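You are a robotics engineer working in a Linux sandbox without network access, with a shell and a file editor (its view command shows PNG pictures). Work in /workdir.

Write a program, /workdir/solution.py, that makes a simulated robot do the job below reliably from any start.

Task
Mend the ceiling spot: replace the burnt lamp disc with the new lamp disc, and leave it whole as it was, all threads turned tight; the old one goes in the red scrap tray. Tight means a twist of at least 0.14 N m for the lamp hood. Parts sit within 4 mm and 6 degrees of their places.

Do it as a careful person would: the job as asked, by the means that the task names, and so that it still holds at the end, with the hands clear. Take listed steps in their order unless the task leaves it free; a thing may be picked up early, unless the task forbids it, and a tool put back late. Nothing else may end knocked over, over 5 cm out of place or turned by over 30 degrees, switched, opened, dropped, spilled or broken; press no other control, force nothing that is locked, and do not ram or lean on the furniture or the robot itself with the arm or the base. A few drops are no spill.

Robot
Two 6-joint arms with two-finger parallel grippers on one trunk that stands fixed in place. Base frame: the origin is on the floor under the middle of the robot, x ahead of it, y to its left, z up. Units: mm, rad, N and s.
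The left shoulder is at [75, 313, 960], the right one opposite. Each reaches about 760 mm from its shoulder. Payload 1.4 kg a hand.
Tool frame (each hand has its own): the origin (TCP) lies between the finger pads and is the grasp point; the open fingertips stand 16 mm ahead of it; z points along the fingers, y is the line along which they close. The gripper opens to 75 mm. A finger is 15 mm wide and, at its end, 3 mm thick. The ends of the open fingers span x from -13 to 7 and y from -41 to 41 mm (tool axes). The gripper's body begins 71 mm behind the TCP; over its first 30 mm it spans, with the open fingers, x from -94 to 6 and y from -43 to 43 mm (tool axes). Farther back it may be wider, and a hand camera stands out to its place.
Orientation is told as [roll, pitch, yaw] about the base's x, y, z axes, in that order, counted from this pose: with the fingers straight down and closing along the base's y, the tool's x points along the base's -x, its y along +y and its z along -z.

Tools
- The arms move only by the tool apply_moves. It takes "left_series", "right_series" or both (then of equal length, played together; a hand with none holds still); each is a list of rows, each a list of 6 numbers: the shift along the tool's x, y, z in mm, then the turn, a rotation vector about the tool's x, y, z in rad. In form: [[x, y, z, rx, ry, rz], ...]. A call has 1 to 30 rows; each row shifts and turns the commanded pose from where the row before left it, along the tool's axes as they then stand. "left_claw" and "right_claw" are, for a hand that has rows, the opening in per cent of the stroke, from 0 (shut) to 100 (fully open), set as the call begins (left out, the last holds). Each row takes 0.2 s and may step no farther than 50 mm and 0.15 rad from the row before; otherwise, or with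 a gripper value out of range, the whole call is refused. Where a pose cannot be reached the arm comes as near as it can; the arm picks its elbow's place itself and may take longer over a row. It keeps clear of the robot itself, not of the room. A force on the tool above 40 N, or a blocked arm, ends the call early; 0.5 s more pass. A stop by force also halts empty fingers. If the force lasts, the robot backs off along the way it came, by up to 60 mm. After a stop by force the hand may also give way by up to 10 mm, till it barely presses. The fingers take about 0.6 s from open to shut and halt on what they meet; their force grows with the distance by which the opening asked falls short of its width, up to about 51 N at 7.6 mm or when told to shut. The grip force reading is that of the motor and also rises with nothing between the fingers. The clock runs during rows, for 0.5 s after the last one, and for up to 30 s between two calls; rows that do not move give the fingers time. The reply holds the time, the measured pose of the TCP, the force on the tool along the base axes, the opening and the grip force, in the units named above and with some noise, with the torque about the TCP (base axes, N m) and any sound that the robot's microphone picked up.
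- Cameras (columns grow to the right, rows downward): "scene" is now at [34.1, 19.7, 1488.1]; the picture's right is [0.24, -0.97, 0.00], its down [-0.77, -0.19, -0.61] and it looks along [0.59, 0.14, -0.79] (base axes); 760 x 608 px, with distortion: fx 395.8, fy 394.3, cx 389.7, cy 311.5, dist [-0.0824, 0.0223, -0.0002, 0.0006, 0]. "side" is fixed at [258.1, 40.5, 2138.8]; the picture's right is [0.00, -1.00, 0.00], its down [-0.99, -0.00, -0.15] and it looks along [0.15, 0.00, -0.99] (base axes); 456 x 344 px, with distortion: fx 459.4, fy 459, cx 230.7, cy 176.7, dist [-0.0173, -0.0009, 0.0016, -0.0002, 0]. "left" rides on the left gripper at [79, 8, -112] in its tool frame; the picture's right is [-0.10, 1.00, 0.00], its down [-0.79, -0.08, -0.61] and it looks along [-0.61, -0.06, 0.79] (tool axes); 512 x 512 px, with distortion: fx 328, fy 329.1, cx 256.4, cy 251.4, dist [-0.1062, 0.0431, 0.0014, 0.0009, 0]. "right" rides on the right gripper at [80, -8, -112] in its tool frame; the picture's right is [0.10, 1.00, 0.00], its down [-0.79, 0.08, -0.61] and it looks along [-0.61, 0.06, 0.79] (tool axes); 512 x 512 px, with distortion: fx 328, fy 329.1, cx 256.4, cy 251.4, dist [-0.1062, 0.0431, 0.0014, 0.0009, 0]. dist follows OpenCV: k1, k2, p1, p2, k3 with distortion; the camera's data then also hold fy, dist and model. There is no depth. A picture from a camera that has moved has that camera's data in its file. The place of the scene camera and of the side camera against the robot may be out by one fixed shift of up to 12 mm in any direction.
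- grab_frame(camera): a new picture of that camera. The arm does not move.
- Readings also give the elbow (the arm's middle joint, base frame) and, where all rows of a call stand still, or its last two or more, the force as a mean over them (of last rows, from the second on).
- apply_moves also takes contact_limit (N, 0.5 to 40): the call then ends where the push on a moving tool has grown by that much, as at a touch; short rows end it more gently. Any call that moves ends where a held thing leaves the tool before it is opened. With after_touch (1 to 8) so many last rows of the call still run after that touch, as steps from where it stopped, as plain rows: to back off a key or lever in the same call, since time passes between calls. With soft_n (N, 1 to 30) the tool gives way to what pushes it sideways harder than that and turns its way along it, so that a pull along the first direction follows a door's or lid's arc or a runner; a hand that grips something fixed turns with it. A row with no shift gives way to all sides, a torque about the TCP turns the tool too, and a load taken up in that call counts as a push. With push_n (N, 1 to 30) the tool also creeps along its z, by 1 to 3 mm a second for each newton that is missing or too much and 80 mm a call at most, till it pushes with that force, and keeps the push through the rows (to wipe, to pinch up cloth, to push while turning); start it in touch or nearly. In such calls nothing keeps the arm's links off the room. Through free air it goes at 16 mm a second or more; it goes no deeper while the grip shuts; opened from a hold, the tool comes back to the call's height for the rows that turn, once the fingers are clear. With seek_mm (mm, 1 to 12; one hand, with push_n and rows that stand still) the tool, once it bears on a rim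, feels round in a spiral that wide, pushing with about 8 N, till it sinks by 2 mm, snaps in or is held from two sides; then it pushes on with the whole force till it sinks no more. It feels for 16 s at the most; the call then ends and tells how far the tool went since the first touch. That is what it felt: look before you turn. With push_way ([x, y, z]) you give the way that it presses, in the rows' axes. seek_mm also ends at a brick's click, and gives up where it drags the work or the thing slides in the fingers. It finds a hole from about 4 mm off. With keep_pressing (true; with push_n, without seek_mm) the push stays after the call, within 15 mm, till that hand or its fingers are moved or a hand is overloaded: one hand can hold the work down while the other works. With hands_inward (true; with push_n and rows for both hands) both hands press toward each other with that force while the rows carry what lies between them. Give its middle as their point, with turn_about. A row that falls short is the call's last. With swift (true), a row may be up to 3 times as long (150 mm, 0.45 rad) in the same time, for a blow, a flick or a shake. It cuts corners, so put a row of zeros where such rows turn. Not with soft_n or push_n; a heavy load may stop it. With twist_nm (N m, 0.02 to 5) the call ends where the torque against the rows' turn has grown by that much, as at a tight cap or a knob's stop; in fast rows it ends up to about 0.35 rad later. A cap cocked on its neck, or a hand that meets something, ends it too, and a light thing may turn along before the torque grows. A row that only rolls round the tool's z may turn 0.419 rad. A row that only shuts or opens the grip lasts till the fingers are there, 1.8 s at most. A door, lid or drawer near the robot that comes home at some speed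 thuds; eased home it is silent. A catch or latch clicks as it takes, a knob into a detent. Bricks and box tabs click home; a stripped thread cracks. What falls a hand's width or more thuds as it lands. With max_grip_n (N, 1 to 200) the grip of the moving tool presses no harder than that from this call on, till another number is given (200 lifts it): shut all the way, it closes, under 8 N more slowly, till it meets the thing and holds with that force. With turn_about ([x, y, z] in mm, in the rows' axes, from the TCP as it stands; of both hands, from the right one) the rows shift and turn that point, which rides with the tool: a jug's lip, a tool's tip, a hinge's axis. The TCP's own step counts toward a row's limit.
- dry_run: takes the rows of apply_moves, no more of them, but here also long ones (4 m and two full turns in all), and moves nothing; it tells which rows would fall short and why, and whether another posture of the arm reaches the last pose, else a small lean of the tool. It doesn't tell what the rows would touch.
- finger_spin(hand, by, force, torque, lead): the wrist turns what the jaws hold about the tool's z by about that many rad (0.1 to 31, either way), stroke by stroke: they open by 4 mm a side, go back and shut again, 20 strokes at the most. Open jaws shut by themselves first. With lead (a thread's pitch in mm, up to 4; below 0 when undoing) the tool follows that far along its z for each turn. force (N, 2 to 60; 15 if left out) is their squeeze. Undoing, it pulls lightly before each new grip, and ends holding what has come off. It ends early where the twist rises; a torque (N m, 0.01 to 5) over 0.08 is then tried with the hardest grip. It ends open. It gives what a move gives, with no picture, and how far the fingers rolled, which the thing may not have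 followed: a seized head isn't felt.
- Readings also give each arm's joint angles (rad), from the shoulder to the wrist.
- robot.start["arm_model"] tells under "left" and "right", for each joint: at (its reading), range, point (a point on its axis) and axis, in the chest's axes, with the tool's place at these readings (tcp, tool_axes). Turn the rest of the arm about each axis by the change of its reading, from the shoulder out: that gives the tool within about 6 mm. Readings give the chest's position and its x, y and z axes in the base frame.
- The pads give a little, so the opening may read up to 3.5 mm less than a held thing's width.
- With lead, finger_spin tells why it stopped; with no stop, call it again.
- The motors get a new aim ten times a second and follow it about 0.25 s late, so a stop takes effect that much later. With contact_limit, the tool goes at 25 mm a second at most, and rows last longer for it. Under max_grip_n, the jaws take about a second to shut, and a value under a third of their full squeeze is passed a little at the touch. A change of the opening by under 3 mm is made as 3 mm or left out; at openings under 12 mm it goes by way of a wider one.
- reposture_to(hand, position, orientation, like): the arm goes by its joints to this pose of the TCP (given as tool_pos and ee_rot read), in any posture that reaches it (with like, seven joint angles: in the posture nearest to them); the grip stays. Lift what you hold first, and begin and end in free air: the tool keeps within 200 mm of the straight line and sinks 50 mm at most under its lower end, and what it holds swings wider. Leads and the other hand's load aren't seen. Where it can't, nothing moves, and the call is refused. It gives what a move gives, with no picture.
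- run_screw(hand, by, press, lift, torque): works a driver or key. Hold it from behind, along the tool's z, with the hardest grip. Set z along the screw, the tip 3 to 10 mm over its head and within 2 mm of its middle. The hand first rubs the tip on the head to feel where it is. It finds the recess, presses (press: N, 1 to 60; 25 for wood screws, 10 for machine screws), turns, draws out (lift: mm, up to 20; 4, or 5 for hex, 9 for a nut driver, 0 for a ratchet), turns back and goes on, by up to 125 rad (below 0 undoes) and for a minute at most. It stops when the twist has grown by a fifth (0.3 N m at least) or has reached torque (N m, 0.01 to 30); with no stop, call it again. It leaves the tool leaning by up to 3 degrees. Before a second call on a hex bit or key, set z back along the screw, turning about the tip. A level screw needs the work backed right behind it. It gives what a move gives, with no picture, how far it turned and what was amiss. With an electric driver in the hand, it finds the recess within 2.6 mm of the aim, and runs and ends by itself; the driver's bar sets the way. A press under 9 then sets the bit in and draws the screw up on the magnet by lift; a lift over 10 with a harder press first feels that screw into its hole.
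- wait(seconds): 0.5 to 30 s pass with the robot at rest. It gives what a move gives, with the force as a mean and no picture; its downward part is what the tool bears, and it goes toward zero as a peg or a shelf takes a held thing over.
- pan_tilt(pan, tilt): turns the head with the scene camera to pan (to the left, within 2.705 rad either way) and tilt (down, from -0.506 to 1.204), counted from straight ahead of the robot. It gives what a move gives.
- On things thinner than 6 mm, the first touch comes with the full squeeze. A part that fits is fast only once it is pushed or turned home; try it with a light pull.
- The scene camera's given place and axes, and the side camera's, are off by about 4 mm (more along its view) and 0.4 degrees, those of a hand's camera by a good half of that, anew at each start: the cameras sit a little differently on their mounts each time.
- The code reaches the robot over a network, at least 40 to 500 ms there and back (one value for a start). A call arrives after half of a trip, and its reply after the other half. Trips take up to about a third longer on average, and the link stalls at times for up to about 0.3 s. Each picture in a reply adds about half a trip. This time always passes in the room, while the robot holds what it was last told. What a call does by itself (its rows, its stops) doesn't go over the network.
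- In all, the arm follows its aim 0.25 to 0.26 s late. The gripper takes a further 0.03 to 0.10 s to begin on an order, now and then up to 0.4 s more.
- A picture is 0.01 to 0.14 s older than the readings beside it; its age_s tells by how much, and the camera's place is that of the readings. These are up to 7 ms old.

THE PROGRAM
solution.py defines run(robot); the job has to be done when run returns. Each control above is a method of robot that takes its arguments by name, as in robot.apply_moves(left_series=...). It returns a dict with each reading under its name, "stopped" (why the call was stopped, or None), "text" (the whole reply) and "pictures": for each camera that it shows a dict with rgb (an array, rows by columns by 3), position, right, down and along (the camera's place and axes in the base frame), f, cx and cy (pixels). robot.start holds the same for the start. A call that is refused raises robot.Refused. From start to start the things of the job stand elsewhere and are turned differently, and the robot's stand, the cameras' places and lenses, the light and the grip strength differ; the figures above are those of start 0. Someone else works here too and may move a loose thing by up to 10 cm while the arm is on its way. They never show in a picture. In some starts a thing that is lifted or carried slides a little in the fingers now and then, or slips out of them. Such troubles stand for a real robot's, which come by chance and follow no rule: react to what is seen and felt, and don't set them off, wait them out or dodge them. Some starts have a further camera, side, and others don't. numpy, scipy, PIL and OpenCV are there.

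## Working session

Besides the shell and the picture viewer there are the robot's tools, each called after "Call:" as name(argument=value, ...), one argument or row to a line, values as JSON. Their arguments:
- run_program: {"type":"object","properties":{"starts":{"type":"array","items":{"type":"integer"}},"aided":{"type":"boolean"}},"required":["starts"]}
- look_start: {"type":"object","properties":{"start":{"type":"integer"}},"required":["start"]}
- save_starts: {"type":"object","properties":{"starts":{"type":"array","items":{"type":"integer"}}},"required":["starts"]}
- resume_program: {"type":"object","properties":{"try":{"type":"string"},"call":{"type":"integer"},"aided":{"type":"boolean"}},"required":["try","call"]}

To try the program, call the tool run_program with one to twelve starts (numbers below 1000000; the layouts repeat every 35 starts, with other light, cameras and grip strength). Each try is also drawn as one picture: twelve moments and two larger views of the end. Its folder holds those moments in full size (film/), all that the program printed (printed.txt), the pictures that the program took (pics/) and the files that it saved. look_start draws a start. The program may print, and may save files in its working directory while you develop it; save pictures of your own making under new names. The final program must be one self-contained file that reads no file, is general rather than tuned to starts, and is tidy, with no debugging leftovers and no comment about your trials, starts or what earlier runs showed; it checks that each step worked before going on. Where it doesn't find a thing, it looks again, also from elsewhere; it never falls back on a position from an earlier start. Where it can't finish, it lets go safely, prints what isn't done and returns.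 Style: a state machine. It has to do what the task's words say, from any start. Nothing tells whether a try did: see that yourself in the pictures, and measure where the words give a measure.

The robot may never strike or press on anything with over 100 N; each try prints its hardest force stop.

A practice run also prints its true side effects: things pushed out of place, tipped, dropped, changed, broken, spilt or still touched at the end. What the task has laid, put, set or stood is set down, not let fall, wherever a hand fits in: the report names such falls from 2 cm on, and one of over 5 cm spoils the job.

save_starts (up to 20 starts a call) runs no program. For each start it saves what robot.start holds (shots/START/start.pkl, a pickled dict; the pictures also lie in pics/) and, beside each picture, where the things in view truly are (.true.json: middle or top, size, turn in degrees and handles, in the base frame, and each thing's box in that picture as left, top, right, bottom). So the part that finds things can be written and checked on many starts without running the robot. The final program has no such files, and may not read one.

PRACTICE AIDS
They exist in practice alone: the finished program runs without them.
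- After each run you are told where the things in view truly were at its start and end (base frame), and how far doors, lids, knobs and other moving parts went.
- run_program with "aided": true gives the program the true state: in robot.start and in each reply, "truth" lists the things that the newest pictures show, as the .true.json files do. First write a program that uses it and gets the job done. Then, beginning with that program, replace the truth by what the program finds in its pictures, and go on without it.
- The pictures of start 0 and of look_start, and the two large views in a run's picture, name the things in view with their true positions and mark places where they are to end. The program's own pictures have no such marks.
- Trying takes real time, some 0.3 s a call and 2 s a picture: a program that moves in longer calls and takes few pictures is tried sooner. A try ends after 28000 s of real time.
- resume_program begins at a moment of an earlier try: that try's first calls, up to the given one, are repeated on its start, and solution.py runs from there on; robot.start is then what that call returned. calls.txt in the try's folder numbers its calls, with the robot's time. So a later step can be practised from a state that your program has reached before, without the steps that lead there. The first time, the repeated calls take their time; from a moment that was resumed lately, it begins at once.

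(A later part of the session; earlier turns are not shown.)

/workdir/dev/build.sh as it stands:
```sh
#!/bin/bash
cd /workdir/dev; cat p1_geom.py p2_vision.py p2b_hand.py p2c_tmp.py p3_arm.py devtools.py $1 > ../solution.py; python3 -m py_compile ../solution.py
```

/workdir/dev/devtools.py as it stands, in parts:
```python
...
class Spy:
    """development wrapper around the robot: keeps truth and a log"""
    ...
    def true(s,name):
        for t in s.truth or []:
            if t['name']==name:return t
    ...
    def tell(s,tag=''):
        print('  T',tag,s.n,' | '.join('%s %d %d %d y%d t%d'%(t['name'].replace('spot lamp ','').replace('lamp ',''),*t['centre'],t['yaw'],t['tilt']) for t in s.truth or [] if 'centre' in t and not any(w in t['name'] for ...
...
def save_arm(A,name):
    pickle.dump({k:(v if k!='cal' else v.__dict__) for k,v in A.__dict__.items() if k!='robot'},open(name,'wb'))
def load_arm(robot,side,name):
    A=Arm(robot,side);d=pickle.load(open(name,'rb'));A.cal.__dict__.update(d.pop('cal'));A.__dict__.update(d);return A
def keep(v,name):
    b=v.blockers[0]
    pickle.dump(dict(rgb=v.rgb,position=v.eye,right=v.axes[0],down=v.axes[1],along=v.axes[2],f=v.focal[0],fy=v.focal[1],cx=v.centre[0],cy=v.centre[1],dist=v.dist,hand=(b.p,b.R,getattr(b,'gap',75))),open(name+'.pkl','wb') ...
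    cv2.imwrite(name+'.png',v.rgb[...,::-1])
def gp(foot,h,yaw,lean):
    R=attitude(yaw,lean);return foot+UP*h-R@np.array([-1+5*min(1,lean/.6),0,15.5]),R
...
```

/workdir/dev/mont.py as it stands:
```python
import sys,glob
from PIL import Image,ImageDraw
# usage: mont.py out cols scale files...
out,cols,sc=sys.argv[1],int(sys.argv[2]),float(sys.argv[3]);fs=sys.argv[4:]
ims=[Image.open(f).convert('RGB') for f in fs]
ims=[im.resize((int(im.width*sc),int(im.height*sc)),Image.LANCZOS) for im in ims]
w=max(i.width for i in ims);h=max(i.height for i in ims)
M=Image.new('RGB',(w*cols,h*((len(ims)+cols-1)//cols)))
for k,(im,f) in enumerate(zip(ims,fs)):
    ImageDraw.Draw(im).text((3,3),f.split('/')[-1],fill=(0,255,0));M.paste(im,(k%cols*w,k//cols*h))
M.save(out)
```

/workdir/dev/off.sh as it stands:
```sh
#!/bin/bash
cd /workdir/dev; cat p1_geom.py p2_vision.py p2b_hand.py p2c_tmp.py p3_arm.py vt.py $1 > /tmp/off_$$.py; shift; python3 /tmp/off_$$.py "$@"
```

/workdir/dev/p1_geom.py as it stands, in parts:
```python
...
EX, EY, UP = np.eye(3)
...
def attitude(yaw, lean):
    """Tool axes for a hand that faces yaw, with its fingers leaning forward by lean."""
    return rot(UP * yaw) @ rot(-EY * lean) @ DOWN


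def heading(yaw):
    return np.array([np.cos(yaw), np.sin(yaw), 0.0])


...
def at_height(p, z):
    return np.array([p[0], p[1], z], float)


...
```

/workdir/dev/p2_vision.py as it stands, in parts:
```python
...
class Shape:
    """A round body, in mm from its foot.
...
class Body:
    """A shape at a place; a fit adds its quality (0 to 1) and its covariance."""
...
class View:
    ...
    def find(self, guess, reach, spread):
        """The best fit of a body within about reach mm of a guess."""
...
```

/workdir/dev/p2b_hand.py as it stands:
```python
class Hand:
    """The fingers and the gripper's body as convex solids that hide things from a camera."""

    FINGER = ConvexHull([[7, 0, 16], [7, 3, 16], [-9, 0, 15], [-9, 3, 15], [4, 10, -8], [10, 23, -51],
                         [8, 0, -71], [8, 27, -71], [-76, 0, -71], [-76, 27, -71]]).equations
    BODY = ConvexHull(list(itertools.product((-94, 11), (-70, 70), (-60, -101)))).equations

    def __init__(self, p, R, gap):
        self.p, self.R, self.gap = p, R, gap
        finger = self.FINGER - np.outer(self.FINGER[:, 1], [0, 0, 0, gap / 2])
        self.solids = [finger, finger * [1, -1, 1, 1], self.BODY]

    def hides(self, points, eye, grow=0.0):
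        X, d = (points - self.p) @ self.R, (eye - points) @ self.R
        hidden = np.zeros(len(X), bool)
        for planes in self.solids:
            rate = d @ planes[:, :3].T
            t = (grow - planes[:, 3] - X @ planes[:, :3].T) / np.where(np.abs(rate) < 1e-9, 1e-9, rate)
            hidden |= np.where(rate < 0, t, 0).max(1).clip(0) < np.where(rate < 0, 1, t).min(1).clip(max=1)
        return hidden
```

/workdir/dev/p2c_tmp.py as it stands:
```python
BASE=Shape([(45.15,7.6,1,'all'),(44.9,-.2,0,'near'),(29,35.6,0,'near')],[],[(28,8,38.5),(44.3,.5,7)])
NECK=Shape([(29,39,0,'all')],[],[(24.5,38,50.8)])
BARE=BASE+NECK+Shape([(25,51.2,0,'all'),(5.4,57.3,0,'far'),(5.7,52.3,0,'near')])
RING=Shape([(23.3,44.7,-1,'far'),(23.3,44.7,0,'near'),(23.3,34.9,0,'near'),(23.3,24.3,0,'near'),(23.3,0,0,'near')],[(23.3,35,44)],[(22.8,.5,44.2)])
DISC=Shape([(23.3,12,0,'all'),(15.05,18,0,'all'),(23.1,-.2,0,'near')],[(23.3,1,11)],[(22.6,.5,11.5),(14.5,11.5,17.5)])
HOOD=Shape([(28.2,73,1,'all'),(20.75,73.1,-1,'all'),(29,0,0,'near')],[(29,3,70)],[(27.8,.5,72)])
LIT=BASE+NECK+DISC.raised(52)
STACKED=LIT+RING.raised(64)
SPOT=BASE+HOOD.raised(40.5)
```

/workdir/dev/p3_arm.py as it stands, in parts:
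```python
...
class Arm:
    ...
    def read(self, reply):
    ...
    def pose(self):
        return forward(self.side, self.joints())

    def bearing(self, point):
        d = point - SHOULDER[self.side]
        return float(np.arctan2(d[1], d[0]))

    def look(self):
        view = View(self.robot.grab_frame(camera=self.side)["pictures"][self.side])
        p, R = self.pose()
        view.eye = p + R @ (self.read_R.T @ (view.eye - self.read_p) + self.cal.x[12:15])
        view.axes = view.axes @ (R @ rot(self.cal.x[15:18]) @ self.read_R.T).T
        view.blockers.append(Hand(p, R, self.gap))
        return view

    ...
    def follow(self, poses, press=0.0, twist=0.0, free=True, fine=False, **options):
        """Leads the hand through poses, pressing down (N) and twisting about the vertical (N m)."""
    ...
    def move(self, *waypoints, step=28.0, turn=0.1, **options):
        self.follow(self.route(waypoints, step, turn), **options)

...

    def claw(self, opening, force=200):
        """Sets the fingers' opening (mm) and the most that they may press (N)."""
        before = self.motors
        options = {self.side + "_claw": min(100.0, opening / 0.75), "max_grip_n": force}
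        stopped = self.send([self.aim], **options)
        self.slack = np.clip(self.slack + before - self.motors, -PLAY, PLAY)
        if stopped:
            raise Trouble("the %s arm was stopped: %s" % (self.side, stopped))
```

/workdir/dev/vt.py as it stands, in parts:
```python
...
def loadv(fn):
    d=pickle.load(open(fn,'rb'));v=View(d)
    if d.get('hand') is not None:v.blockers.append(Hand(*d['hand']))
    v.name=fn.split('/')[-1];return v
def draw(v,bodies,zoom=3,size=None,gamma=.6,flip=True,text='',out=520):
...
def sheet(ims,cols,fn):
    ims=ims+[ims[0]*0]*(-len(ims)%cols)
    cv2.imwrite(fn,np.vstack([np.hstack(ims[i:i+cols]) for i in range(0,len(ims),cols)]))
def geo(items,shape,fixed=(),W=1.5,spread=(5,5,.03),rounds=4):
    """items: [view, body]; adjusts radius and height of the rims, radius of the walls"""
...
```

Call:
resume_program(
  try="015_start1",
  call=242,
  aided=true,
)

```text
start 1: the program ran to its end; ended at 505 s after 52 calls; force stops 0; side effects: spot led is still touched; picture: runs/017_start1/film.png
truly, at the start (base frame, mm): spot lamp base middle [350.0, 112.0, 769.0], turned -92.0 degrees; new lamp disc middle [260.0, 262.0, 749.0], turned -88.0 degrees; frosted lens middle [350.0, 112.0, 830.0], turned -92.0 degrees; louvre middle [350.0, 112.0, 841.0], turned -92.0 degrees; lamp hood middle [350.0, 112.0, 817.0], turned -92.0 degrees; red scrap tray top [474.0, -7.0, 744.0], turned -45.0 degrees; leaflet middle [468.0, 379.0, 873.0], turned -27.0 degrees; scrap tray middle [474.0, -7.0, 751.0], turned -45.0 degrees
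truly, at the end (base frame, mm): spot lamp base middle [340.0, 125.0, 769.0], turned -80.0 degrees; new lamp disc middle [335.0, 125.0, 808.0], turned -178.0 degrees; reflector middle [446.0, 128.0, 752.0], turned -72.0 degrees; frosted lens middle [446.0, 128.0, 766.0], turned -71.0 degrees; louvre middle [446.0, 128.0, 777.0], turned -71.0 degrees; lamp hood middle [391.0, 233.0, 776.0], turned 143.0 degrees; burnt lamp disc middle [477.0, -7.0, 753.0], turned -82.0 degrees; red scrap tray top [474.0, -7.0, 744.0], turned -45.0 degrees; scrap tray middle [474.0, -7.0, 751.0], turned -45.0 degrees; leaflet middle [468.0, 379.0, 873.0], turned -27.0 degrees
[252.61 264.26 740.76] 0.6625201484116329
[252.05 263.5  740.88] 0.6260514081084899 [ 0.71  1.24 -0.16]
held [ 2.79  0.29 17.12] 45.8 0.6063893589900851
in hand [ 1.83  0.74 18.15] [ 0.01 -0.   -0.  ] 0.811142314367606
base [335.83 125.92 739.91] 0.6433204415351952
  T  12 base 340 125 769 y-79 t0 | new disc 343 127 820 y-178 t0 | reflector 446 128 752 y-72 t0 | frosted lens 446 128 766 y-71 t0 | louvre 446 128 777 y-71 t0 | hood 391 233 776 y143 t0 | burnt disc 477 -7 753 y-82 t0
[0. 0. 0.] [ 1.2  -0.69 61.68] [-0.64 -0.28 52.41] [-0.96 -0.02 51.66] [340.0, 125.0, 801.0] 0 [340.0, 125.0, 769.0] [-0.21  0.34 -0.52]
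[1.5 0.  0. ] [ 2.52 -1.52 61.07] [-0.27  0.37 52.7 ] [-0.01  1.16 52.3 ] [340.0, 126.0, 801.0] 0 [340.0, 126.0, 769.0] [ 0.71  0.81 -0.55]
[0.  1.5 0. ] [ 1.25  2.15 60.49] [ 0.66  1.77 58.8 ] [ 0.35  1.79 57.57] [342.0, 128.0, 808.0] 1 [340.0, 126.0, 769.0] [-1.11 -0.62 -0.56]
[-2.5  0.   0. ] [-0.53 -0.67 59.71] [-0.77 -1.2  52.51] [-0.52 -0.85 52.09] [340.0, 125.0, 801.0] 0 [340.0, 126.0, 769.0] [ 0.19 -0.41 -0.66]
[ 0.  -2.5  0. ] [ 1.6  -2.59 60.51] [-0.64 -0.81 52.67] [-0.64 -0.81 52.4 ] [340.0, 125.0, 801.0] 1 [340.0, 125.0, 769.0] [ 0.61 -0.64 -0.43]
[3.5 0.  0. ] [ 6.18  0.58 60.67] [ 3.75  1.32 58.32] [ 3.18  1.18 57.53] [345.0, 126.0, 808.0] 0 [340.0, 125.0, 769.0] [-1.04  0.23 -0.53]
[0.  3.5 0. ] [ 1.41  3.23 60.78] [ 1.31  3.48 58.11] [ 1.57  3.42 57.4 ] [341.0, 128.0, 808.0] 1 [340.0, 125.0, 769.0] [ 0.17  0.37 -0.55]
[-5.  0.  0.] [-4.87 -0.17 58.77] [-4.74 -0.09 57.83] [-5.4   0.16 56.95] [335.0, 125.0, 808.0] 0 [340.0, 125.0, 769.0] [-0.45  0.11 -1.04]
[ 2.79  0.29 17.12] [334.7  126.11 740.  ]
```

```bash
cd /workdir/dev; cat > t5.py <<'EOF'
ims=[]
for n in range(4):
    v=loadv('../runs/017_start1/h%d.pkl'%n);H=v.blockers[0]
    g=Body(DISC,[253,263.5,740]) if n<3 else Body(DISC,H.p+H.R@[2,.3,17.5])
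    b=v.find(g,5,(3,1,.003));ims.append(draw(v,[b],gamma=1,out=400))
sheet(ims,4,'/tmp/z.png')
EOF
./off.sh t5.py
```

```text
(no output)
```

View /tmp/z.png

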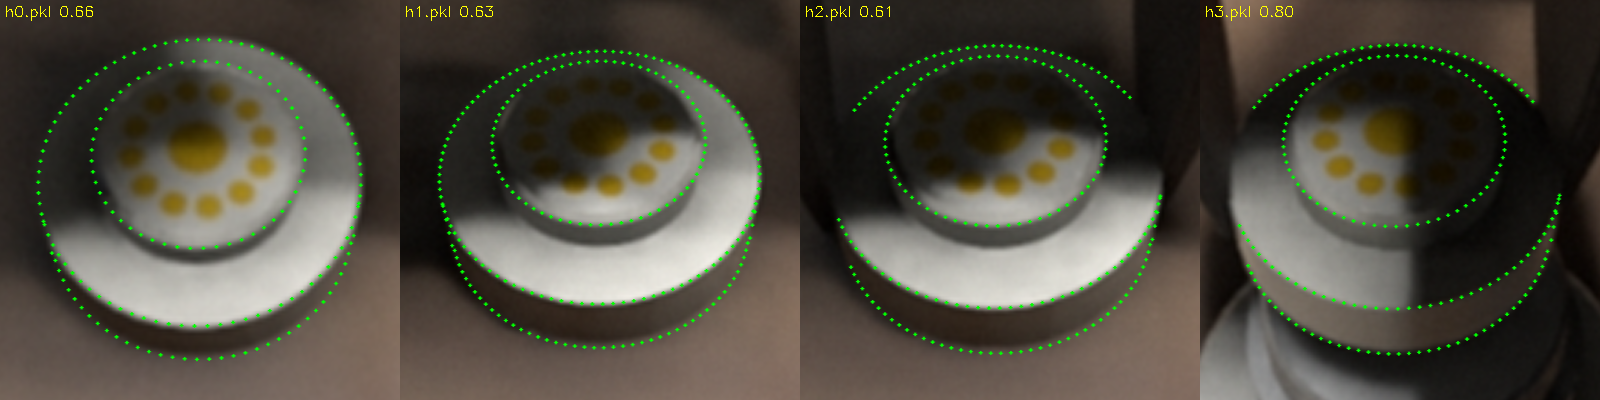

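```bash
cd /workdir/dev; cat > e12.py <<'EOF'
def run(robot):
    robot=Spy(robot);L=load_arm(robot,'left','/workdir/runs/017_start1/L.pkl')
    foot=np.array([335.5,126.1,740.]);rad=L.bearing(foot);off=np.array([2.79,.29,17.12]);R=attitude(rad,.1)
    at=lambda h,d=0:(foot+UP*h+d-R@off,R)
    def part(): p,Rn=L.pose();return p+Rn@off-foot
    ring=[at(52,r*heading(a)) for r,a in zip(np.linspace(4,1,16),np.linspace(np.pi,5*np.pi,16))]
    L.follow(ring,press=2);print('wiggle',part());L.follow([at(52)],press=2);print(part());L.follow([at(52)],free=False);L.claw(60);L.move(at(130),step=12);L.claw(75);robot.tell()
    def pick(shape,g,h,lean,tag,force=20):
        yaw=L.bearing(g);L.move(gp(g,130,yaw,lean));L.move(gp(g,h+50,yaw,lean));v=L.look();keep(v,tag+'0');b=v.find(Body(shape,g),8,(5,1,.003));g=at_height(b.foot,740)
        L.move(gp(g,h,yaw,lean),step=8);L.claw(0,force);v=L.look();keep(v,tag+'1');b=v.find(Body(shape,g),3,(3,1,.003));p,R=L.pose();off=R.T@(b.foot-p);ax=R.T@UP;print('held',off,L.gap,b.quality)
        L.move(gp(g,h+125,yaw,lean),step=12);return off,ax
    def test(shape,under,z0,z1,name,tag,ds):
        nonlocal foot
        L.move(at(125));L.move(at(z0+10),step=12);v=L.look();keep(v,tag+'2');p,Rn=L.pose();held=v.find(Body(shape,p+Rn@off,Rn@ax),4,(3,3,.05));print('in hand',Rn.T@(held.foot-p),(Rn.T@held.axis-ax)*100,held.quality)
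        v.blockers.append(held);b=v.find(Body(under,foot),6,(5,1,.003));print('base',b.foot,b.quality);foot=at_height(b.foot,740);robot.tell()
        for d in ds:
            d=np.array(d,float)
            L.move(at(z0+12,d),step=10);L.move(at(z0+3,d),step=4);e0=part()
            L.move(at(z1-1,d),step=3);e1=part()
            L.follow([at(z1-1,d)]*2,press=3);e2=part();p,Rn=L.pose();v=L.look();t=robot.true(name);tb=robot.true('spot lamp base')
            v.blockers.append(Body(shape,p+Rn@off,Rn@ax));b=v.find(Body(BASE,foot),6,(5,1,.003))
            print(d,e0,e1,e2,t['centre'],t['tilt'],tb['centre'],b.foot-foot);foot=at_height(b.foot,740)
    off,ax=pick(RING,np.array([441.5,130,740]),5,.26,'i');R=attitude(rad,.26)
    test(RING,LIT,70,64,'reflector','i',([0,2,0],[2.5,0,0],[0,-3,0],[-3.5,0,0],[0,0,0]))
    L.follow([at(64)],free=False);L.claw(62);L.move(at(135),step=12);L.claw(75);robot.tell()
    off,ax=pick(HOOD,np.array([387,234.6,740]),40,.26,'j');R=attitude(rad,.26)
    test(HOOD,STACKED,109,45,'lamp hood','j',([0,2,0],[2.5,0,0],[0,-3,0],[-3.5,0,0],[0,0,0]))
    L.follow([at(45)],free=False);L.claw(75);keep(L.look(),'j3');robot.tell()
    save_arm(L,'L.pkl');print(off,foot)
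EOF
./build.sh e12.py
```

```text
(no output)
```

Call:
resume_program(
  try="017_start1",
  call=294,
  aided=true,
)

```text
start 1: the program ran to its end; ended at 633 s after 83 calls; force stops 0; side effects: none; picture: runs/018_start1/film.png
truly, at the start (base frame, mm): spot lamp base middle [350.0, 112.0, 769.0], turned -92.0 degrees; new lamp disc middle [260.0, 262.0, 749.0], turned -88.0 degrees; frosted lens middle [350.0, 112.0, 830.0], turned -92.0 degrees; louvre middle [350.0, 112.0, 841.0], turned -92.0 degrees; lamp hood middle [350.0, 112.0, 817.0], turned -92.0 degrees; red scrap tray top [474.0, -7.0, 744.0], turned -45.0 degrees; leaflet middle [468.0, 379.0, 873.0], turned -27.0 degrees; scrap tray middle [474.0, -7.0, 751.0], turned -45.0 degrees
truly, at the end (base frame, mm): spot lamp base middle [339.0, 126.0, 769.0], turned -80.0 degrees; new lamp disc middle [339.0, 126.0, 801.0], turned -175.0 degrees; reflector middle [338.0, 126.0, 816.0], turned -87.0 degrees; frosted lens middle [338.0, 127.0, 830.0], turned -87.0 degrees; louvre middle [338.0, 126.0, 841.0], turned -90.0 degrees; lamp hood middle [339.0, 126.0, 821.0], turned 116.0 degrees; burnt lamp disc middle [477.0, -7.0, 753.0], turned -82.0 degrees; red scrap tray top [474.0, -7.0, 744.0], turned -45.0 degrees; scrap tray middle [474.0, -7.0, 751.0], turned -45.0 degrees; leaflet middle [468.0, 379.0, 873.0], turned -27.0 degrees
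  T  16 base 340 125 769 y-80 t0 | new disc 334 124 806 y-178 t13 | reflector 339 126 829 y-80 t1 | frosted lens 339 126 844 y-78 t1 | louvre 338 126 854 y-79 t1 | hood 391 233 776 y143 t0 | burnt disc 477 -7 753 y-82 t0
[0. 2. 0.] [ 0.84  1.05 72.15] [ 0.01  0.7  64.57] [-0.56  1.11 63.84] [340.0, 126.0, 816.0] 1 [340.0, 125.0, 769.0] [-0.65  0.51 -0.5 ]
[2.5 0.  0. ] [ 1.65  1.02 71.75] [ 1.86  0.04 68.84] [ 0.4   0.39 62.71] [341.0, 126.0, 816.0] 0 [340.0, 126.0, 769.0] [ 0.46  0.06 -0.33]
[ 0. -3.  0.] [ 0.41 -4.15 70.92] [ 1.01 -4.49 69.53] [ 2.6  -2.17 63.85] [343.0, 124.0, 820.0] 10 [340.0, 126.0, 769.0] [-0.46  0.3  -0.45]
[-3.5  0.   0. ] [-3.92 -0.87 71.66] [-2.32 -1.54 69.94] [-4.05  1.34 62.02] [335.0, 129.0, 820.0] 10 [340.0, 126.0, 769.0] [-0.26 -0.14 -0.3 ]
[0. 0. 0.] [-0.35 -0.16 70.36] [ 0.74 -0.52 63.47] [ 0.5  -0.22 62.87] [339.0, 127.0, 820.0] 11 [340.0, 126.0, 769.0] [ 0.38 -0.11 -0.23]
  T  45 base 340 126 769 y-80 t0 | new disc 340 126 801 y-177 t0 | reflector 341 125 816 y-87 t0 | frosted lens 341 124 830 y-87 t0 | louvre 342 124 841 y-87 t0 | hood 391 233 776 y143 t0 | burnt disc 477 -7 753 y-82 t0
held [11.61  0.74 54.52] 57.7 0.4624613347897453
in hand [10.85  1.1  55.13] [ 0.34 -0.55 -0.09] 0.49365122851674964
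base [336.69 127.09 739.99] 0.6809665655543705
  T  55 base 340 126 769 y-80 t0 | new disc 340 126 801 y-177 t0 | reflector 341 125 816 y-87 t0 | frosted lens 341 124 830 y-87 t0 | louvre 342 124 841 y-87 t0 | hood 338 125 893 y122 t1 | burnt disc 477 -7 753 y-82 t0
[0. 2. 0.] [  0.88   3.43 110.4 ] [-1.2   2.24 43.11] [-0.66  1.88 43.46] [339.0, 128.0, 827.0] 1 [339.0, 126.0, 769.0] [-0.55  0.15  0.1 ]
[2.5 0.  0. ] [  2.81   0.64 110.36] [ 2.19 -0.84 45.19] [-0.74  0.9  41.13] [339.0, 127.0, 825.0] 1 [339.0, 126.0, 769.0] [-0.31 -0.03 -0.  ]
[ 0. -3.  0.] [  1.08  -3.45 111.27] [-0.55 -4.49 44.01] [-0.62 -3.4  43.65] [338.0, 123.0, 828.0] 1 [339.0, 126.0, 769.0] [-0.45  0.28 -0.41]
[-3.5  0.   0. ] [ -1.88   1.06 110.79] [-2.97  0.05 42.8 ] [-3.6   0.61 42.78] [335.0, 127.0, 827.0] 5 [339.0, 126.0, 769.0] [-0.16 -0.33  0.09]
[0. 0. 0.] [  0.93   1.37 109.49] [-0.85  0.99 44.32] [-2.02  1.32 41.44] [337.0, 128.0, 826.0] 5 [339.0, 126.0, 769.0] [ 0.22 -0.14  0.2 ]
  T  83 base 339 126 769 y-80 t0 | new disc 339 126 801 y-175 t0 | reflector 338 126 816 y-87 t0 | frosted lens 338 127 830 y-87 t0 | louvre 338 126 841 y-90 t0 | hood 339 126 821 y116 t0 | burnt disc 477 -7 753 y-82 t0
[11.61  0.74 54.52] [335.44 127.02 740.  ]
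```

```bash
cd /workdir; cat runs/018_start1/printed.txt | cut -c1-250; tail -1 runs/018_start1/calls.txt
```

```text
wiggle [-4.97 -1.87 58.44]
[-4.19 -0.12 57.73]
  T  6 base 340 125 769 y-80 t0 | new disc 334 124 806 y-178 t13 | reflector 446 128 752 y-72 t0 | frosted lens 446 128 766 y-71 t0 | louvre 446 128 777 y-71 t0 | hood 391 233 776 y143 t0 | burnt disc 477 -7 753 y-82 t0
held [ 1.92  0.3  18.98] 46.7 0.8034039638389768
in hand [ 1.93  0.71 19.24] [ 0.24 -0.71 -0.07] 0.8915959873272562
base [335.9  126.2  739.98] 0.6291073102800008
  T  16 base 340 125 769 y-80 t0 | new disc 334 124 806 y-178 t13 | reflector 339 126 829 y-80 t1 | frosted lens 339 126 844 y-78 t1 | louvre 338 126 854 y-79 t1 | hood 391 233 776 y143 t0 | burnt disc 477 -7 753 y-82 t0
[0. 2. 0.] [ 0.84  1.05 72.15] [ 0.01  0.7  64.57] [-0.56  1.11 63.84] [340.0, 126.0, 816.0] 1 [340.0, 125.0, 769.0] [-0.65  0.51 -0.5 ]
[2.5 0.  0. ] [ 1.65  1.02 71.75] [ 1.86  0.04 68.84] [ 0.4   0.39 62.71] [341.0, 126.0, 816.0] 0 [340.0, 126.0, 769.0] [ 0.46  0.06 -0.33]
[ 0. -3.  0.] [ 0.41 -4.15 70.92] [ 1.01 -4.49 69.53] [ 2.6  -2.17 63.85] [343.0, 124.0, 820.0] 10 [340.0, 126.0, 769.0] [-0.46  0.3  -0.45]
[-3.5  0.   0. ] [-3.92 -0.87 71.66] [-2.32 -1.54 69.94] [-4.05  1.34 62.02] [335.0, 129.0, 820.0] 10 [340.0, 126.0, 769.0] [-0.26 -0.14 -0.3 ]
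[0. 0. 0.] [-0.35 -0.16 70.36] [ 0.74 -0.52 63.47] [ 0.5  -0.22 62.87] [339.0, 127.0, 820.0] 11 [340.0, 126.0, 769.0] [ 0.38 -0.11 -0.23]
  T  45 base 340 126 769 y-80 t0 | new disc 340 126 801 y-177 t0 | reflector 341 125 816 y-87 t0 | frosted lens 341 124 830 y-87 t0 | louvre 342 124 841 y-87 t0 | hood 391 233 776 y143 t0 | burnt disc 477 -7 753 y-82 t0
held [11.61  0.74 54.52] 57.7 0.4624613347897453
in hand [10.85  1.1  55.13] [ 0.34 -0.55 -0.09] 0.49365122851674964
base [336.69 127.09 739.99] 0.6809665655543705
  T  55 base 340 126 769 y-80 t0 | new disc 340 126 801 y-177 t0 | reflector 341 125 816 y-87 t0 | frosted lens 341 124 830 y-87 t0 | louvre 342 124 841 y-87 t0 | hood 338 125 893 y122 t1 | burnt disc 477 -7 753 y-82 t0
[0. 2. 0.] [  0.88   3.43 110.4 ] [-1.2   2.24 43.11] [-0.66  1.88 43.46] [339.0, 128.0, 827.0] 1 [339.0, 126.0, 769.0] [-0.55  0.15  0.1 ]
[2.5 0.  0. ] [  2.81   0.64 110.36] [ 2.19 -0.84 45.19] [-0.74  0.9  41.13] [339.0, 127.0, 825.0] 1 [339.0, 126.0, 769.0] [-0.31 -0.03 -0.  ]
[ 0. -3.  0.] [  1.08  -3.45 111.27] [-0.55 -4.49 44.01] [-0.62 -3.4  43.65] [338.0, 123.0, 828.0] 1 [339.0, 126.0, 769.0] [-0.45  0.28 -0.41]
[-3.5  0.   0. ] [ -1.88   1.06 110.79] [-2.97  0.05 42.8 ] [-3.6   0.61 42.78] [335.0, 127.0, 827.0] 5 [339.0, 126.0, 769.0] [-0.16 -0.33  0.09]
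[0. 0. 0.] [  0.93   1.37 109.49] [-0.85  0.99 44.32] [-2.02  1.32 41.44] [337.0, 128.0, 826.0] 5 [339.0, 126.0, 769.0] [ 0.22 -0.14  0.2 ]
  T  83 base 339 126 769 y-80 t0 | new disc 339 126 801 y-175 t0 | reflector 338 126 816 y-87 t0 | frosted lens 338 127 830 y-87 t0 | louvre 338 126 841 y-90 t0 | hood 339 126 821 y116 t0 | burnt disc 477 -7 753 y-82 t0
[11.61  0.74 54.52] [335.44 127.02 740.  ]
377 632.8 s grab_frame
```

```bash
cd /workdir/dev; python3 - <<'EOF'
s=open('e12.py').read()
s=s.replace("force=20","force=200").replace("print('held',off,L.gap,b.quality)","print('held',off,L.gap,b.quality,robot.last['left_grasp_force'])")
a=s.index("    ring=[");b=s.index("    def pick")
s=s[:a]+"    L.move(at(66),step=4);L.move(at(62),step=4);L.move(at(51),step=3);print(part());L.claw(60);L.move(at(130),step=12);L.claw(75);robot.tell()\n"+s[b:]
s=s.replace("v.blockers.append(Body(shape,p+Rn@off,Rn@ax));b=","hh=v.find(Body(shape,p+Rn@off,Rn@ax),8,(5,5,.1));keep(v,tag+'t%d'%robot.n);v.blockers.append(hh);b=")
s=s.replace("b.foot-foot);foot","b.foot-foot,'| seen',hh.foot-foot,np.degrees(hh.axis[:2]),round(hh.quality,2));foot")
open('e12.py','w').write(s)
EOF
./build.sh e12.py
```

```text
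(no output)
```

Call:
resume_program(
  try="017_start1",
  call=294,
  aided=true,
)

```text
start 1: the program crashed; ended at 613 s after 73 calls; force stops 1, the hardest at 40 N; side effects: spot hood is still touched; picture: runs/019_start1/film.png
truly, at the start (base frame, mm): spot lamp base middle [350.0, 112.0, 769.0], turned -92.0 degrees; new lamp disc middle [260.0, 262.0, 749.0], turned -88.0 degrees; frosted lens middle [350.0, 112.0, 830.0], turned -92.0 degrees; louvre middle [350.0, 112.0, 841.0], turned -92.0 degrees; lamp hood middle [350.0, 112.0, 817.0], turned -92.0 degrees; red scrap tray top [474.0, -7.0, 744.0], turned -45.0 degrees; leaflet middle [468.0, 379.0, 873.0], turned -27.0 degrees; scrap tray middle [474.0, -7.0, 751.0], turned -45.0 degrees
truly, at the end (base frame, mm): spot lamp base middle [337.0, 122.0, 769.0], turned -80.0 degrees; new lamp disc middle [337.0, 122.0, 801.0], turned 175.0 degrees; reflector middle [337.0, 123.0, 816.0], turned -98.0 degrees; louvre middle [333.0, 127.0, 847.0], turned -87.0 degrees; lamp hood middle [326.0, 133.0, 866.0], turned 110.0 degrees; burnt lamp disc middle [477.0, -7.0, 753.0], turned -82.0 degrees; red scrap tray top [474.0, -7.0, 744.0], turned -45.0 degrees; scrap tray middle [474.0, -7.0, 751.0], turned -45.0 degrees; leaflet middle [468.0, 379.0, 873.0], turned -27.0 degrees
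0.25 63.53] [ 0.01 -0.32] 0.75
  T  45 base 340 126 769 y-80 t0 | new disc 340 126 801 y-177 t0 | reflector 340 125 816 y-80 t0 | frosted lens 340 125 830 y-79 t0 | louvre 340 125 841 y-79 t0 | hood 391 233 776 y143 t0 | burnt disc 477 -7 753 y-82 t0
held [10.92  1.11 53.57] 57.1 0.4419976701457399 56.2
in hand [12.12  1.41 53.86] [ 0.03 -0.43 -0.  ] 0.4841785682251725
base [336.66 126.99 739.77] 0.6617271242637675
  T  55 base 340 126 769 y-80 t0 | new disc 340 126 801 y-177 t0 | reflector 340 125 816 y-80 t0 | frosted lens 340 125 830 y-79 t0 | louvre 340 125 841 y-79 t0 | hood 337 124 894 y120 t1 | burnt disc 477 -7 753 y-82 t0
[0. 2. 0.] [  0.38   2.61 110.1 ] [-0.65  0.66 45.38] [-0.12 -0.14 44.33] [339.0, 126.0, 821.0] 0 [339.0, 126.0, 769.0] [-1.47  0.51 -0.48] | seen [-1.56  0.55 44.17] [-0.03 -0.1 ] 0.57
[2.5 0.  0. ] [  1.46   0.08 109.88] [-4.62  2.76 46.11] [-4.58  3.18 45.19] [333.0, 130.0, 823.0] 4 [331.0, 131.0, 769.0] [-6.18  3.95 -0.33] | seen [-8.91  6.02 50.37] [ 1.44 -1.1 ] 0.45
[ 0. -3.  0.] [  1.68  -3.91 109.72] [ 1.39 -1.51 45.53] [ 0.78 -1.81 44.91] [332.0, 130.0, 822.0] 2 [331.0, 131.0, 769.0] [-2.25  0.46 -0.56] | seen [-3.87  1.31 49.84] [-0.51 -0.26] 0.47
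  ! 73 apply_moves ['stops so far: 1, the hardest at 40 N', 'stopped in row 11 (left hand): the force on the tool passed its limit at 40 N (the readings are from after the stop); the commanded pose is now the measured one']
Traceback (most recent call last):
  File "solution.py", line 600, in run
    test(HOOD,STACKED,109,45,'lamp hood','j',([0,2,0],[2.5,0,0],[0,-3,0],[-3.5,0,0],[0,0,0]))
    ~~~~^^^^^^^^^^^^^^^^^^^^^^^^^^^^^^^^^^^^^^^^^^^^^^^^^^^^^^^^^^^^^^^^^^^^^^^^^^^^^^^^^^^^^
  File "solution.py", line 592, in test
    L.move(at(z1-1,d),step=3);e1=part()
    ~~~~~~^^^^^^^^^^^^^^^^^^^
  File "solution.py", line 504, in move
    self.follow(self.route(waypoints, step, turn), **options)
    ~~~~~~~~~~~^^^^^^^^^^^^^^^^^^^^^^^^^^^^^^^^^^^^^^^^^^^^^^
  File "solution.py", line 478, in follow
    raise Trouble("the %s arm was stopped: %s" % (self.side, stopped))
<run_path>.Trouble: the left arm was stopped: stopped in row 11 (left hand): the force on the tool passed its limit at 40 N (the readings are from after the stop); the commanded pose is now the measured one
```

```bash
cd /workdir; cat runs/019_start1/printed.txt | cut -c1-250 | head -9; tail -1 runs/019_start1/calls.txt
```

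```text
[ 0.03  0.03 51.84]
  T  6 base 340 125 769 y-80 t0 | new disc 340 126 801 y-178 t0 | reflector 446 128 752 y-72 t0 | frosted lens 446 128 766 y-71 t0 | louvre 446 128 777 y-71 t0 | hood 391 233 776 y143 t0 | burnt disc 477 -7 753 y-82 t0
held [ 4.15  0.56 20.91] 46.1 0.8371246492688256 56.0
in hand [ 3.9   0.85 20.74] [ 0.16 -0.57 -0.04] 0.8925021069706452
base [336.23 126.28 740.06] 0.7272485162434909
  T  16 base 340 125 769 y-80 t0 | new disc 340 126 801 y-178 t0 | reflector 338 125 830 y-79 t1 | frosted lens 339 125 845 y-78 t1 | louvre 338 125 855 y-78 t1 | hood 391 233 776 y143 t0 | burnt disc 477 -7 753 y-82 t0
[0. 2. 0.] [-0.64  1.04 71.26] [-0.3   1.05 64.87] [-0.43  1.74 63.33] [340.0, 126.0, 816.0] 0 [340.0, 125.0, 769.0] [-0.4   0.49 -0.25] | seen [-0.18  1.78 63.52] [-0.05 -0.25] 0.83
[2.5 0.  0. ] [ 2.89 -0.54 72.16] [ 2.82 -0.22 69.48] [ 2.34  0.09 69.2 ] [343.0, 126.0, 822.0] 0 [340.0, 126.0, 769.0] [-0.63  0.02 -0.57] | seen [ 2.48  0.43 69.37] [-0.   -0.16] 0.9
[ 0. -3.  0.] [ 0.22 -4.01 70.47] [ 0.36 -4.28 69.86] [-0.05 -4.45 69.06] [340.0, 121.0, 823.0] 0 [340.0, 126.0, 769.0] [ 0.41 -0.08 -0.75] | seen [ 0.38 -4.13 69.31] [-0.13  0.08] 0.89
367 612.5 s apply_moves
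```

```bash
cd /workdir; cat runs/019_start1/printed.txt | cut -c1-250 | sed -n 10,12p; cd runs/019_start1; ls *.png | tr '\n' ' '; python3 ../../dev/mont.py /tmp/m1.png 3 1 j0.png j1.png j2.png jt*.png
```

```text
[-3.5  0.   0. ] [-3.49 -0.44 71.6 ] [-2.9  -0.91 69.39] [-3.15 -0.75 68.9 ] [337.0, 125.0, 822.0] 0 [340.0, 126.0, 769.0] [-0.27 -0.19 -0.68] | seen [-3.15 -0.44 69.13] [-0.3 -0.3] 0.88
[0. 0. 0.] [ 0.95 -0.03 71.3 ] [ 1.53 -0.67 68.69] [-0.44 -0.66 63.42] [340.0, 125.0, 816.0] 0 [340.0, 126.0, 769.0] [ 0.17 -0.26 -0.35] | seen [-0.41 -0.25 63.53] [ 0.01 -0.32] 0.75
  T  45 base 340 126 769 y-80 t0 | new disc 340 126 801 y-177 t0 | reflector 340 125 816 y-80 t0 | frosted lens 340 125 830 y-79 t0 | louvre 340 125 841 y-79 t0 | hood 391 233 776 y143 t0 | burnt disc 477 -7 753 y-82 t0
film.png i0.png i1.png i2.png it21.png it26.png it31.png it36.png it41.png j0.png j1.png j2.png jt60.png jt65.png jt70.png 
```

View /tmp/m1.png

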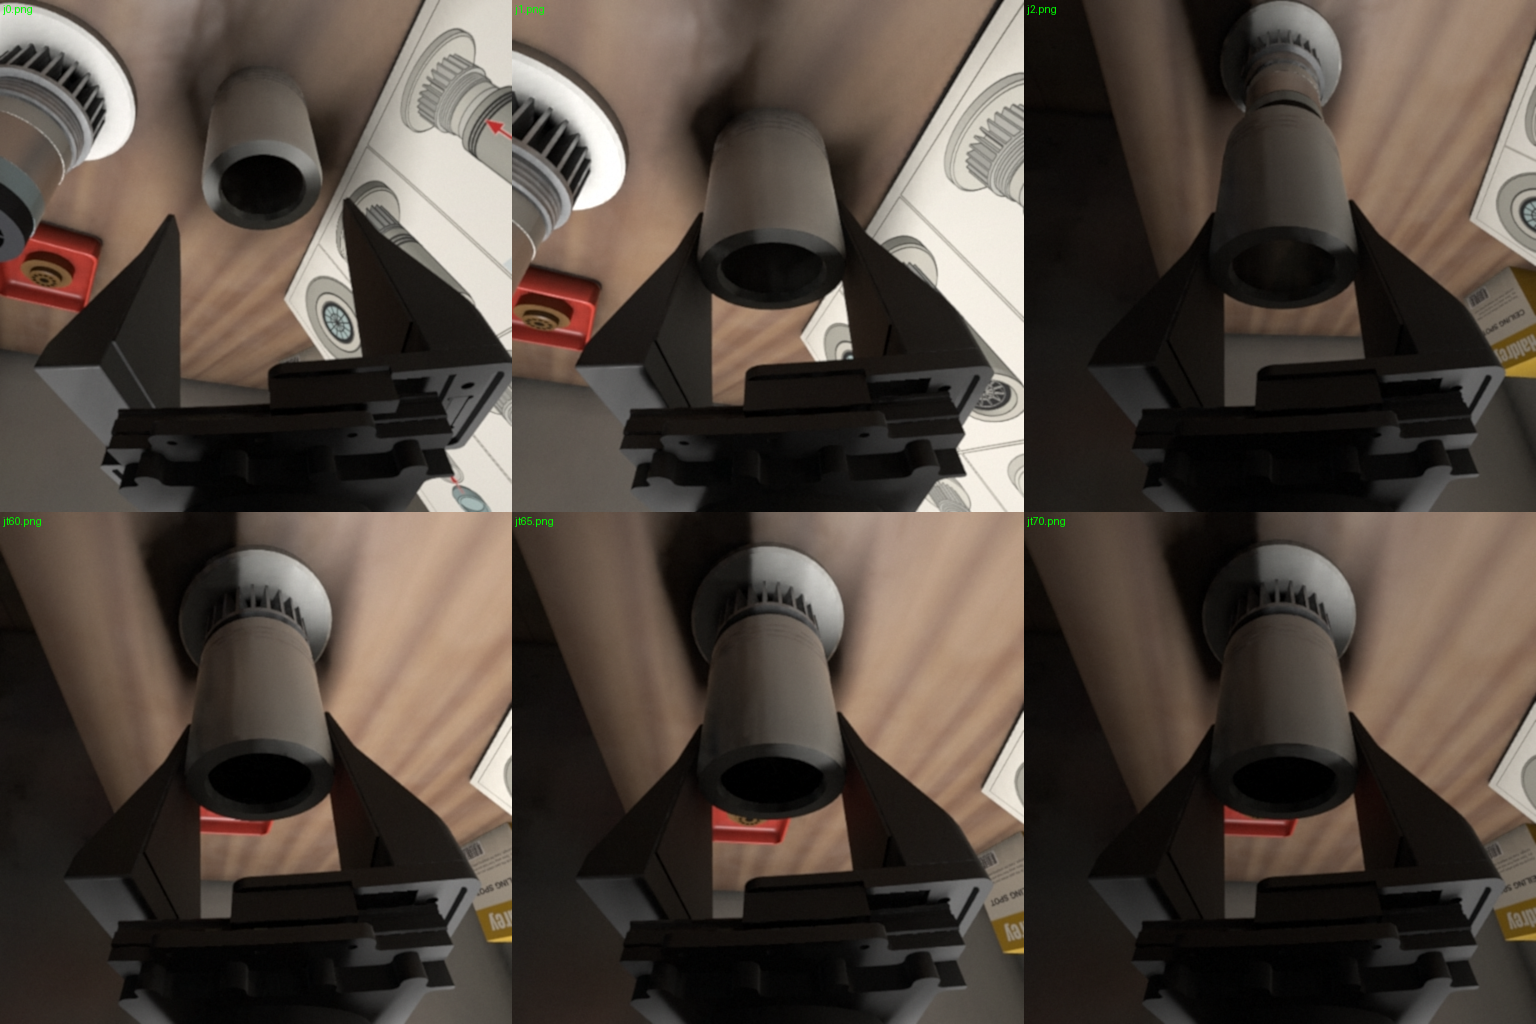

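```bash
cd /workdir/dev; cat > t5.py <<'EOF'
ims=[]
HOOD=Shape([(28.2,73,0,'all'),(20.75,73.1,-1,'all'),(20.75,70,-1,'far'),(29,0,0,'near')],[(29,3,70)],[(27.8,.5,72)])
it=[]
for n in ['019_start1/j1','019_start1/j2','019_start1/jt60','019_start1/jt65','014_start1/a1','014_start1/a2','014_start1/a3','018_start1/j2']:
    v=loadv('../runs/%s.pkl'%n);H=v.blockers[0]
    g=Body(HOOD,H.p+H.R@[11.5,.5,54.],H.R@attitude(0,.26).T@UP) if 'j' in n else Body(HOOD,H.p+H.R@[14.5,.5,53.],H.R@attitude(0,.26).T@UP)
    b=v.find(g,5,(3,3,.01));ims.append(draw(v,[b],gamma=.45,out=520));print(H.R.T@(b.foot-H.p),H.R.T@(b.axis-g.axis)*100);it.append([v,b,g])
sheet(ims[:3]+ims[4:7],3,'/tmp/z.png');geo(it,HOOD,(1,),spread=(3,3,.003))
EOF
./off.sh t5.py
```

```text
[10.74  1.08 54.2 ] [-0.79 -0.82  0.22]
[12.11  1.24 54.17] [-0.82 -0.67  0.22]
[12.41  0.89 53.93] [-1.18 -0.55  0.32]
[14.34  0.81 56.95] [ 0.07  0.07 -0.02]
[11.64  0.89 54.31] [-0.19 -0.35  0.05]
[12.55  1.17 53.65] [-0.38 -0.18  0.1 ]
[10.82  1.38 54.  ] [ 0.26 -0.62 -0.07]
[10.87  0.99 55.46] [-0.74 -0.54  0.2 ]
  rim [27.9, 73.0] (0, 'all') n 699.0 good 0.73
  rim [20.83, 73.1] (-1, 'all') n 640.0 good 0.54
  rim [20.75, 70.0] (-1, 'far') n 0.0 good 0.00
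  rim [28.96, -0.23] (0, 'near') n 360.0 good 0.72
  wall [29.15, 3.0, 70.0] n 247.0 good 0.79
```

View /tmp/z.png

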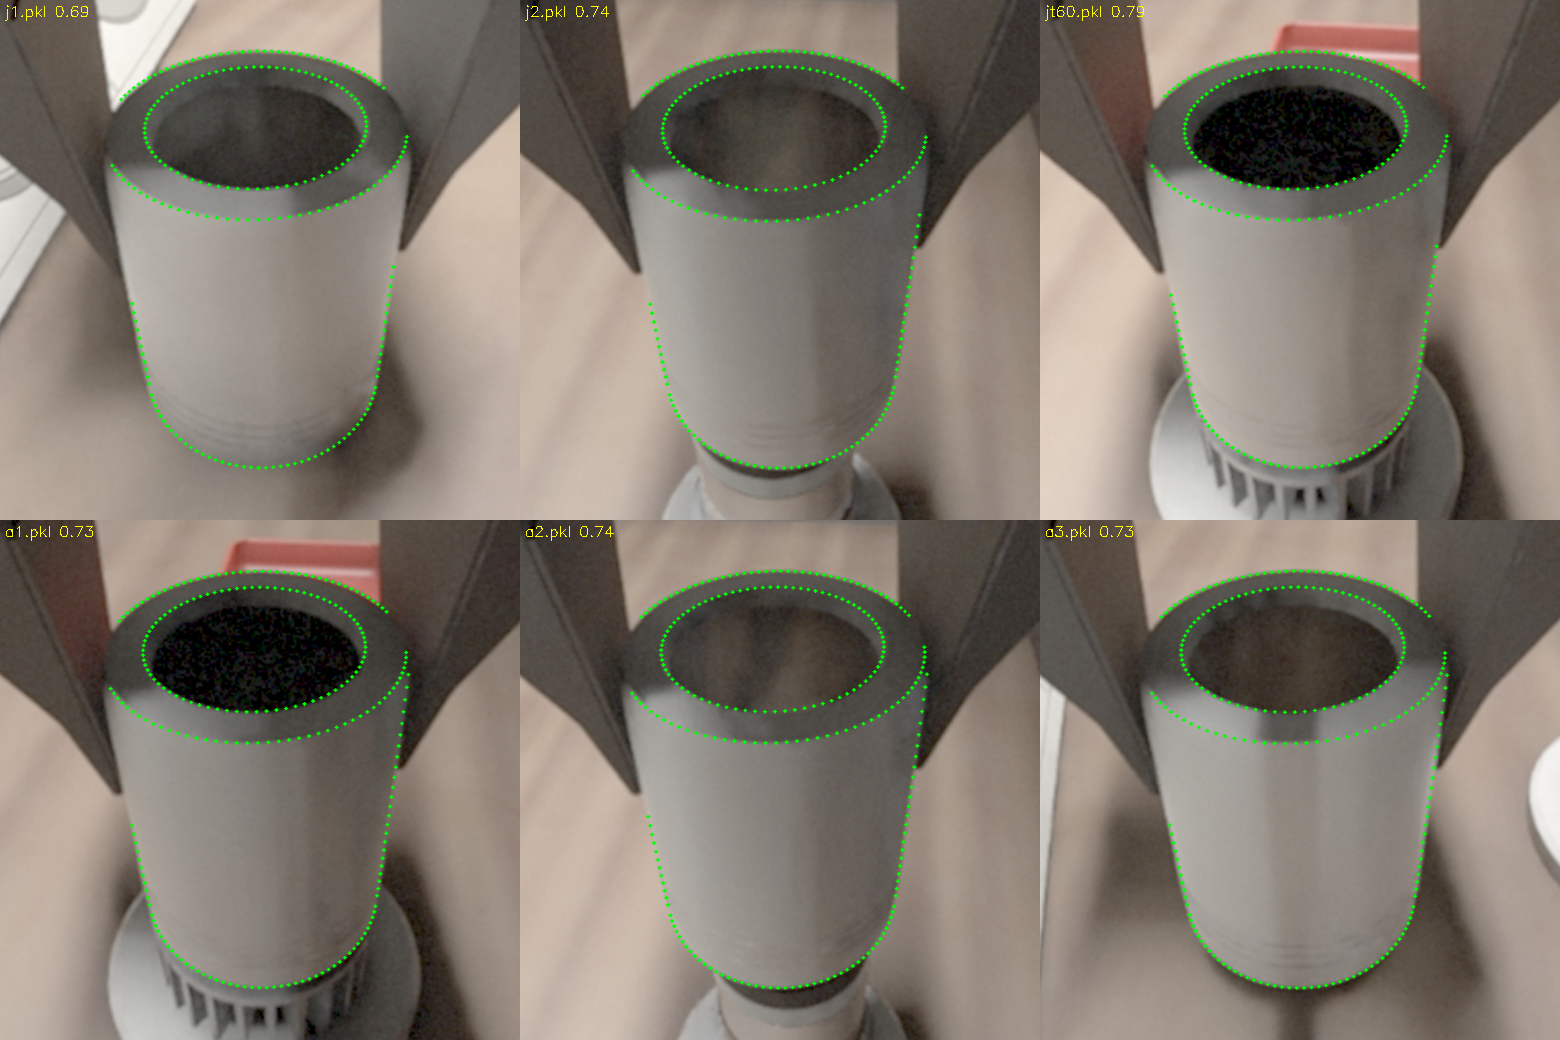

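```bash
cd /workdir/dev; sed -i "s/^HOOD=.*/HOOD=Shape([(28.1,73,0,'all'),(20.8,73.1,-1,'all'),(20.8,69.5,0,'far'),(29,-.1,0,'near')],[(29.1,3,70)],[(27.8,.5,68.5)])/" p2c_tmp.py
cat > e13.py <<'EOF'
def run(robot):
    robot=Spy(robot);L=load_arm(robot,'left','/workdir/runs/018_start1/L.pkl')
    foot=np.array([335.5,126.8,740.]);rad=L.bearing(foot)
    at=lambda a,h=82:gp(foot,h,rad+a,.26)
    def rep(tag):
        L.look();b=robot.true('spot lamp base');h=robot.true('lamp hood')
        print(tag,'T %.2f'%L.torque[2],'lag %.3f'%((L.aim-L.motors)[5]*10),'Fz %.0f'%L.force[2],'base',b['centre'][:2],b['yaw'],'hood',h['yaw'],(h['yaw']-b['yaw'])%360,h['foot_top_z'],h['tilt'])
    L.move(at(0))
    y0=robot.true('spot lamp base')['yaw']
    for k in range(10):
        L.follow([at(a) for a in np.linspace(-1.3 if k else 0,1.3,21)]);L.claw(0);L.follow([at(1.3)]*3,press=15);rep('s%d'%k)
        for a0 in (1.3,0):
            L.follow([at(a) for a in np.linspace(a0,a0-1.3,12)],press=15);rep('  ')
            if abs(robot.true('spot lamp base')['yaw']-y0)>10:break
        else:
            L.follow([at(-1.3)],free=False);L.claw(75);v=L.look();b=v.find(Body(BASE,foot),5,(5,1,.003));foot[:2]=b.foot[:2];continue
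        break
    L.follow([at(a0-1.3)],free=False);L.claw(75);v=L.look();b=v.find(Body(BASE,foot),5,(5,1,.003));foot[:2]=b.foot[:2]
    L.follow([at(a) for a in np.linspace(a0-1.3,1.,21)]);save_arm(L,'L.pkl');print('saved',robot.n,foot);L.claw(0);a=1.
    for press in (5,10,15,20,25,30):
        L.follow([at(a)]*2,press=press)
        for _ in range(5):
            a-=.04;L.follow([at(a)],press=press);rep('p%d'%press)
EOF
./build.sh e13.py
```

```text
(no output)
```

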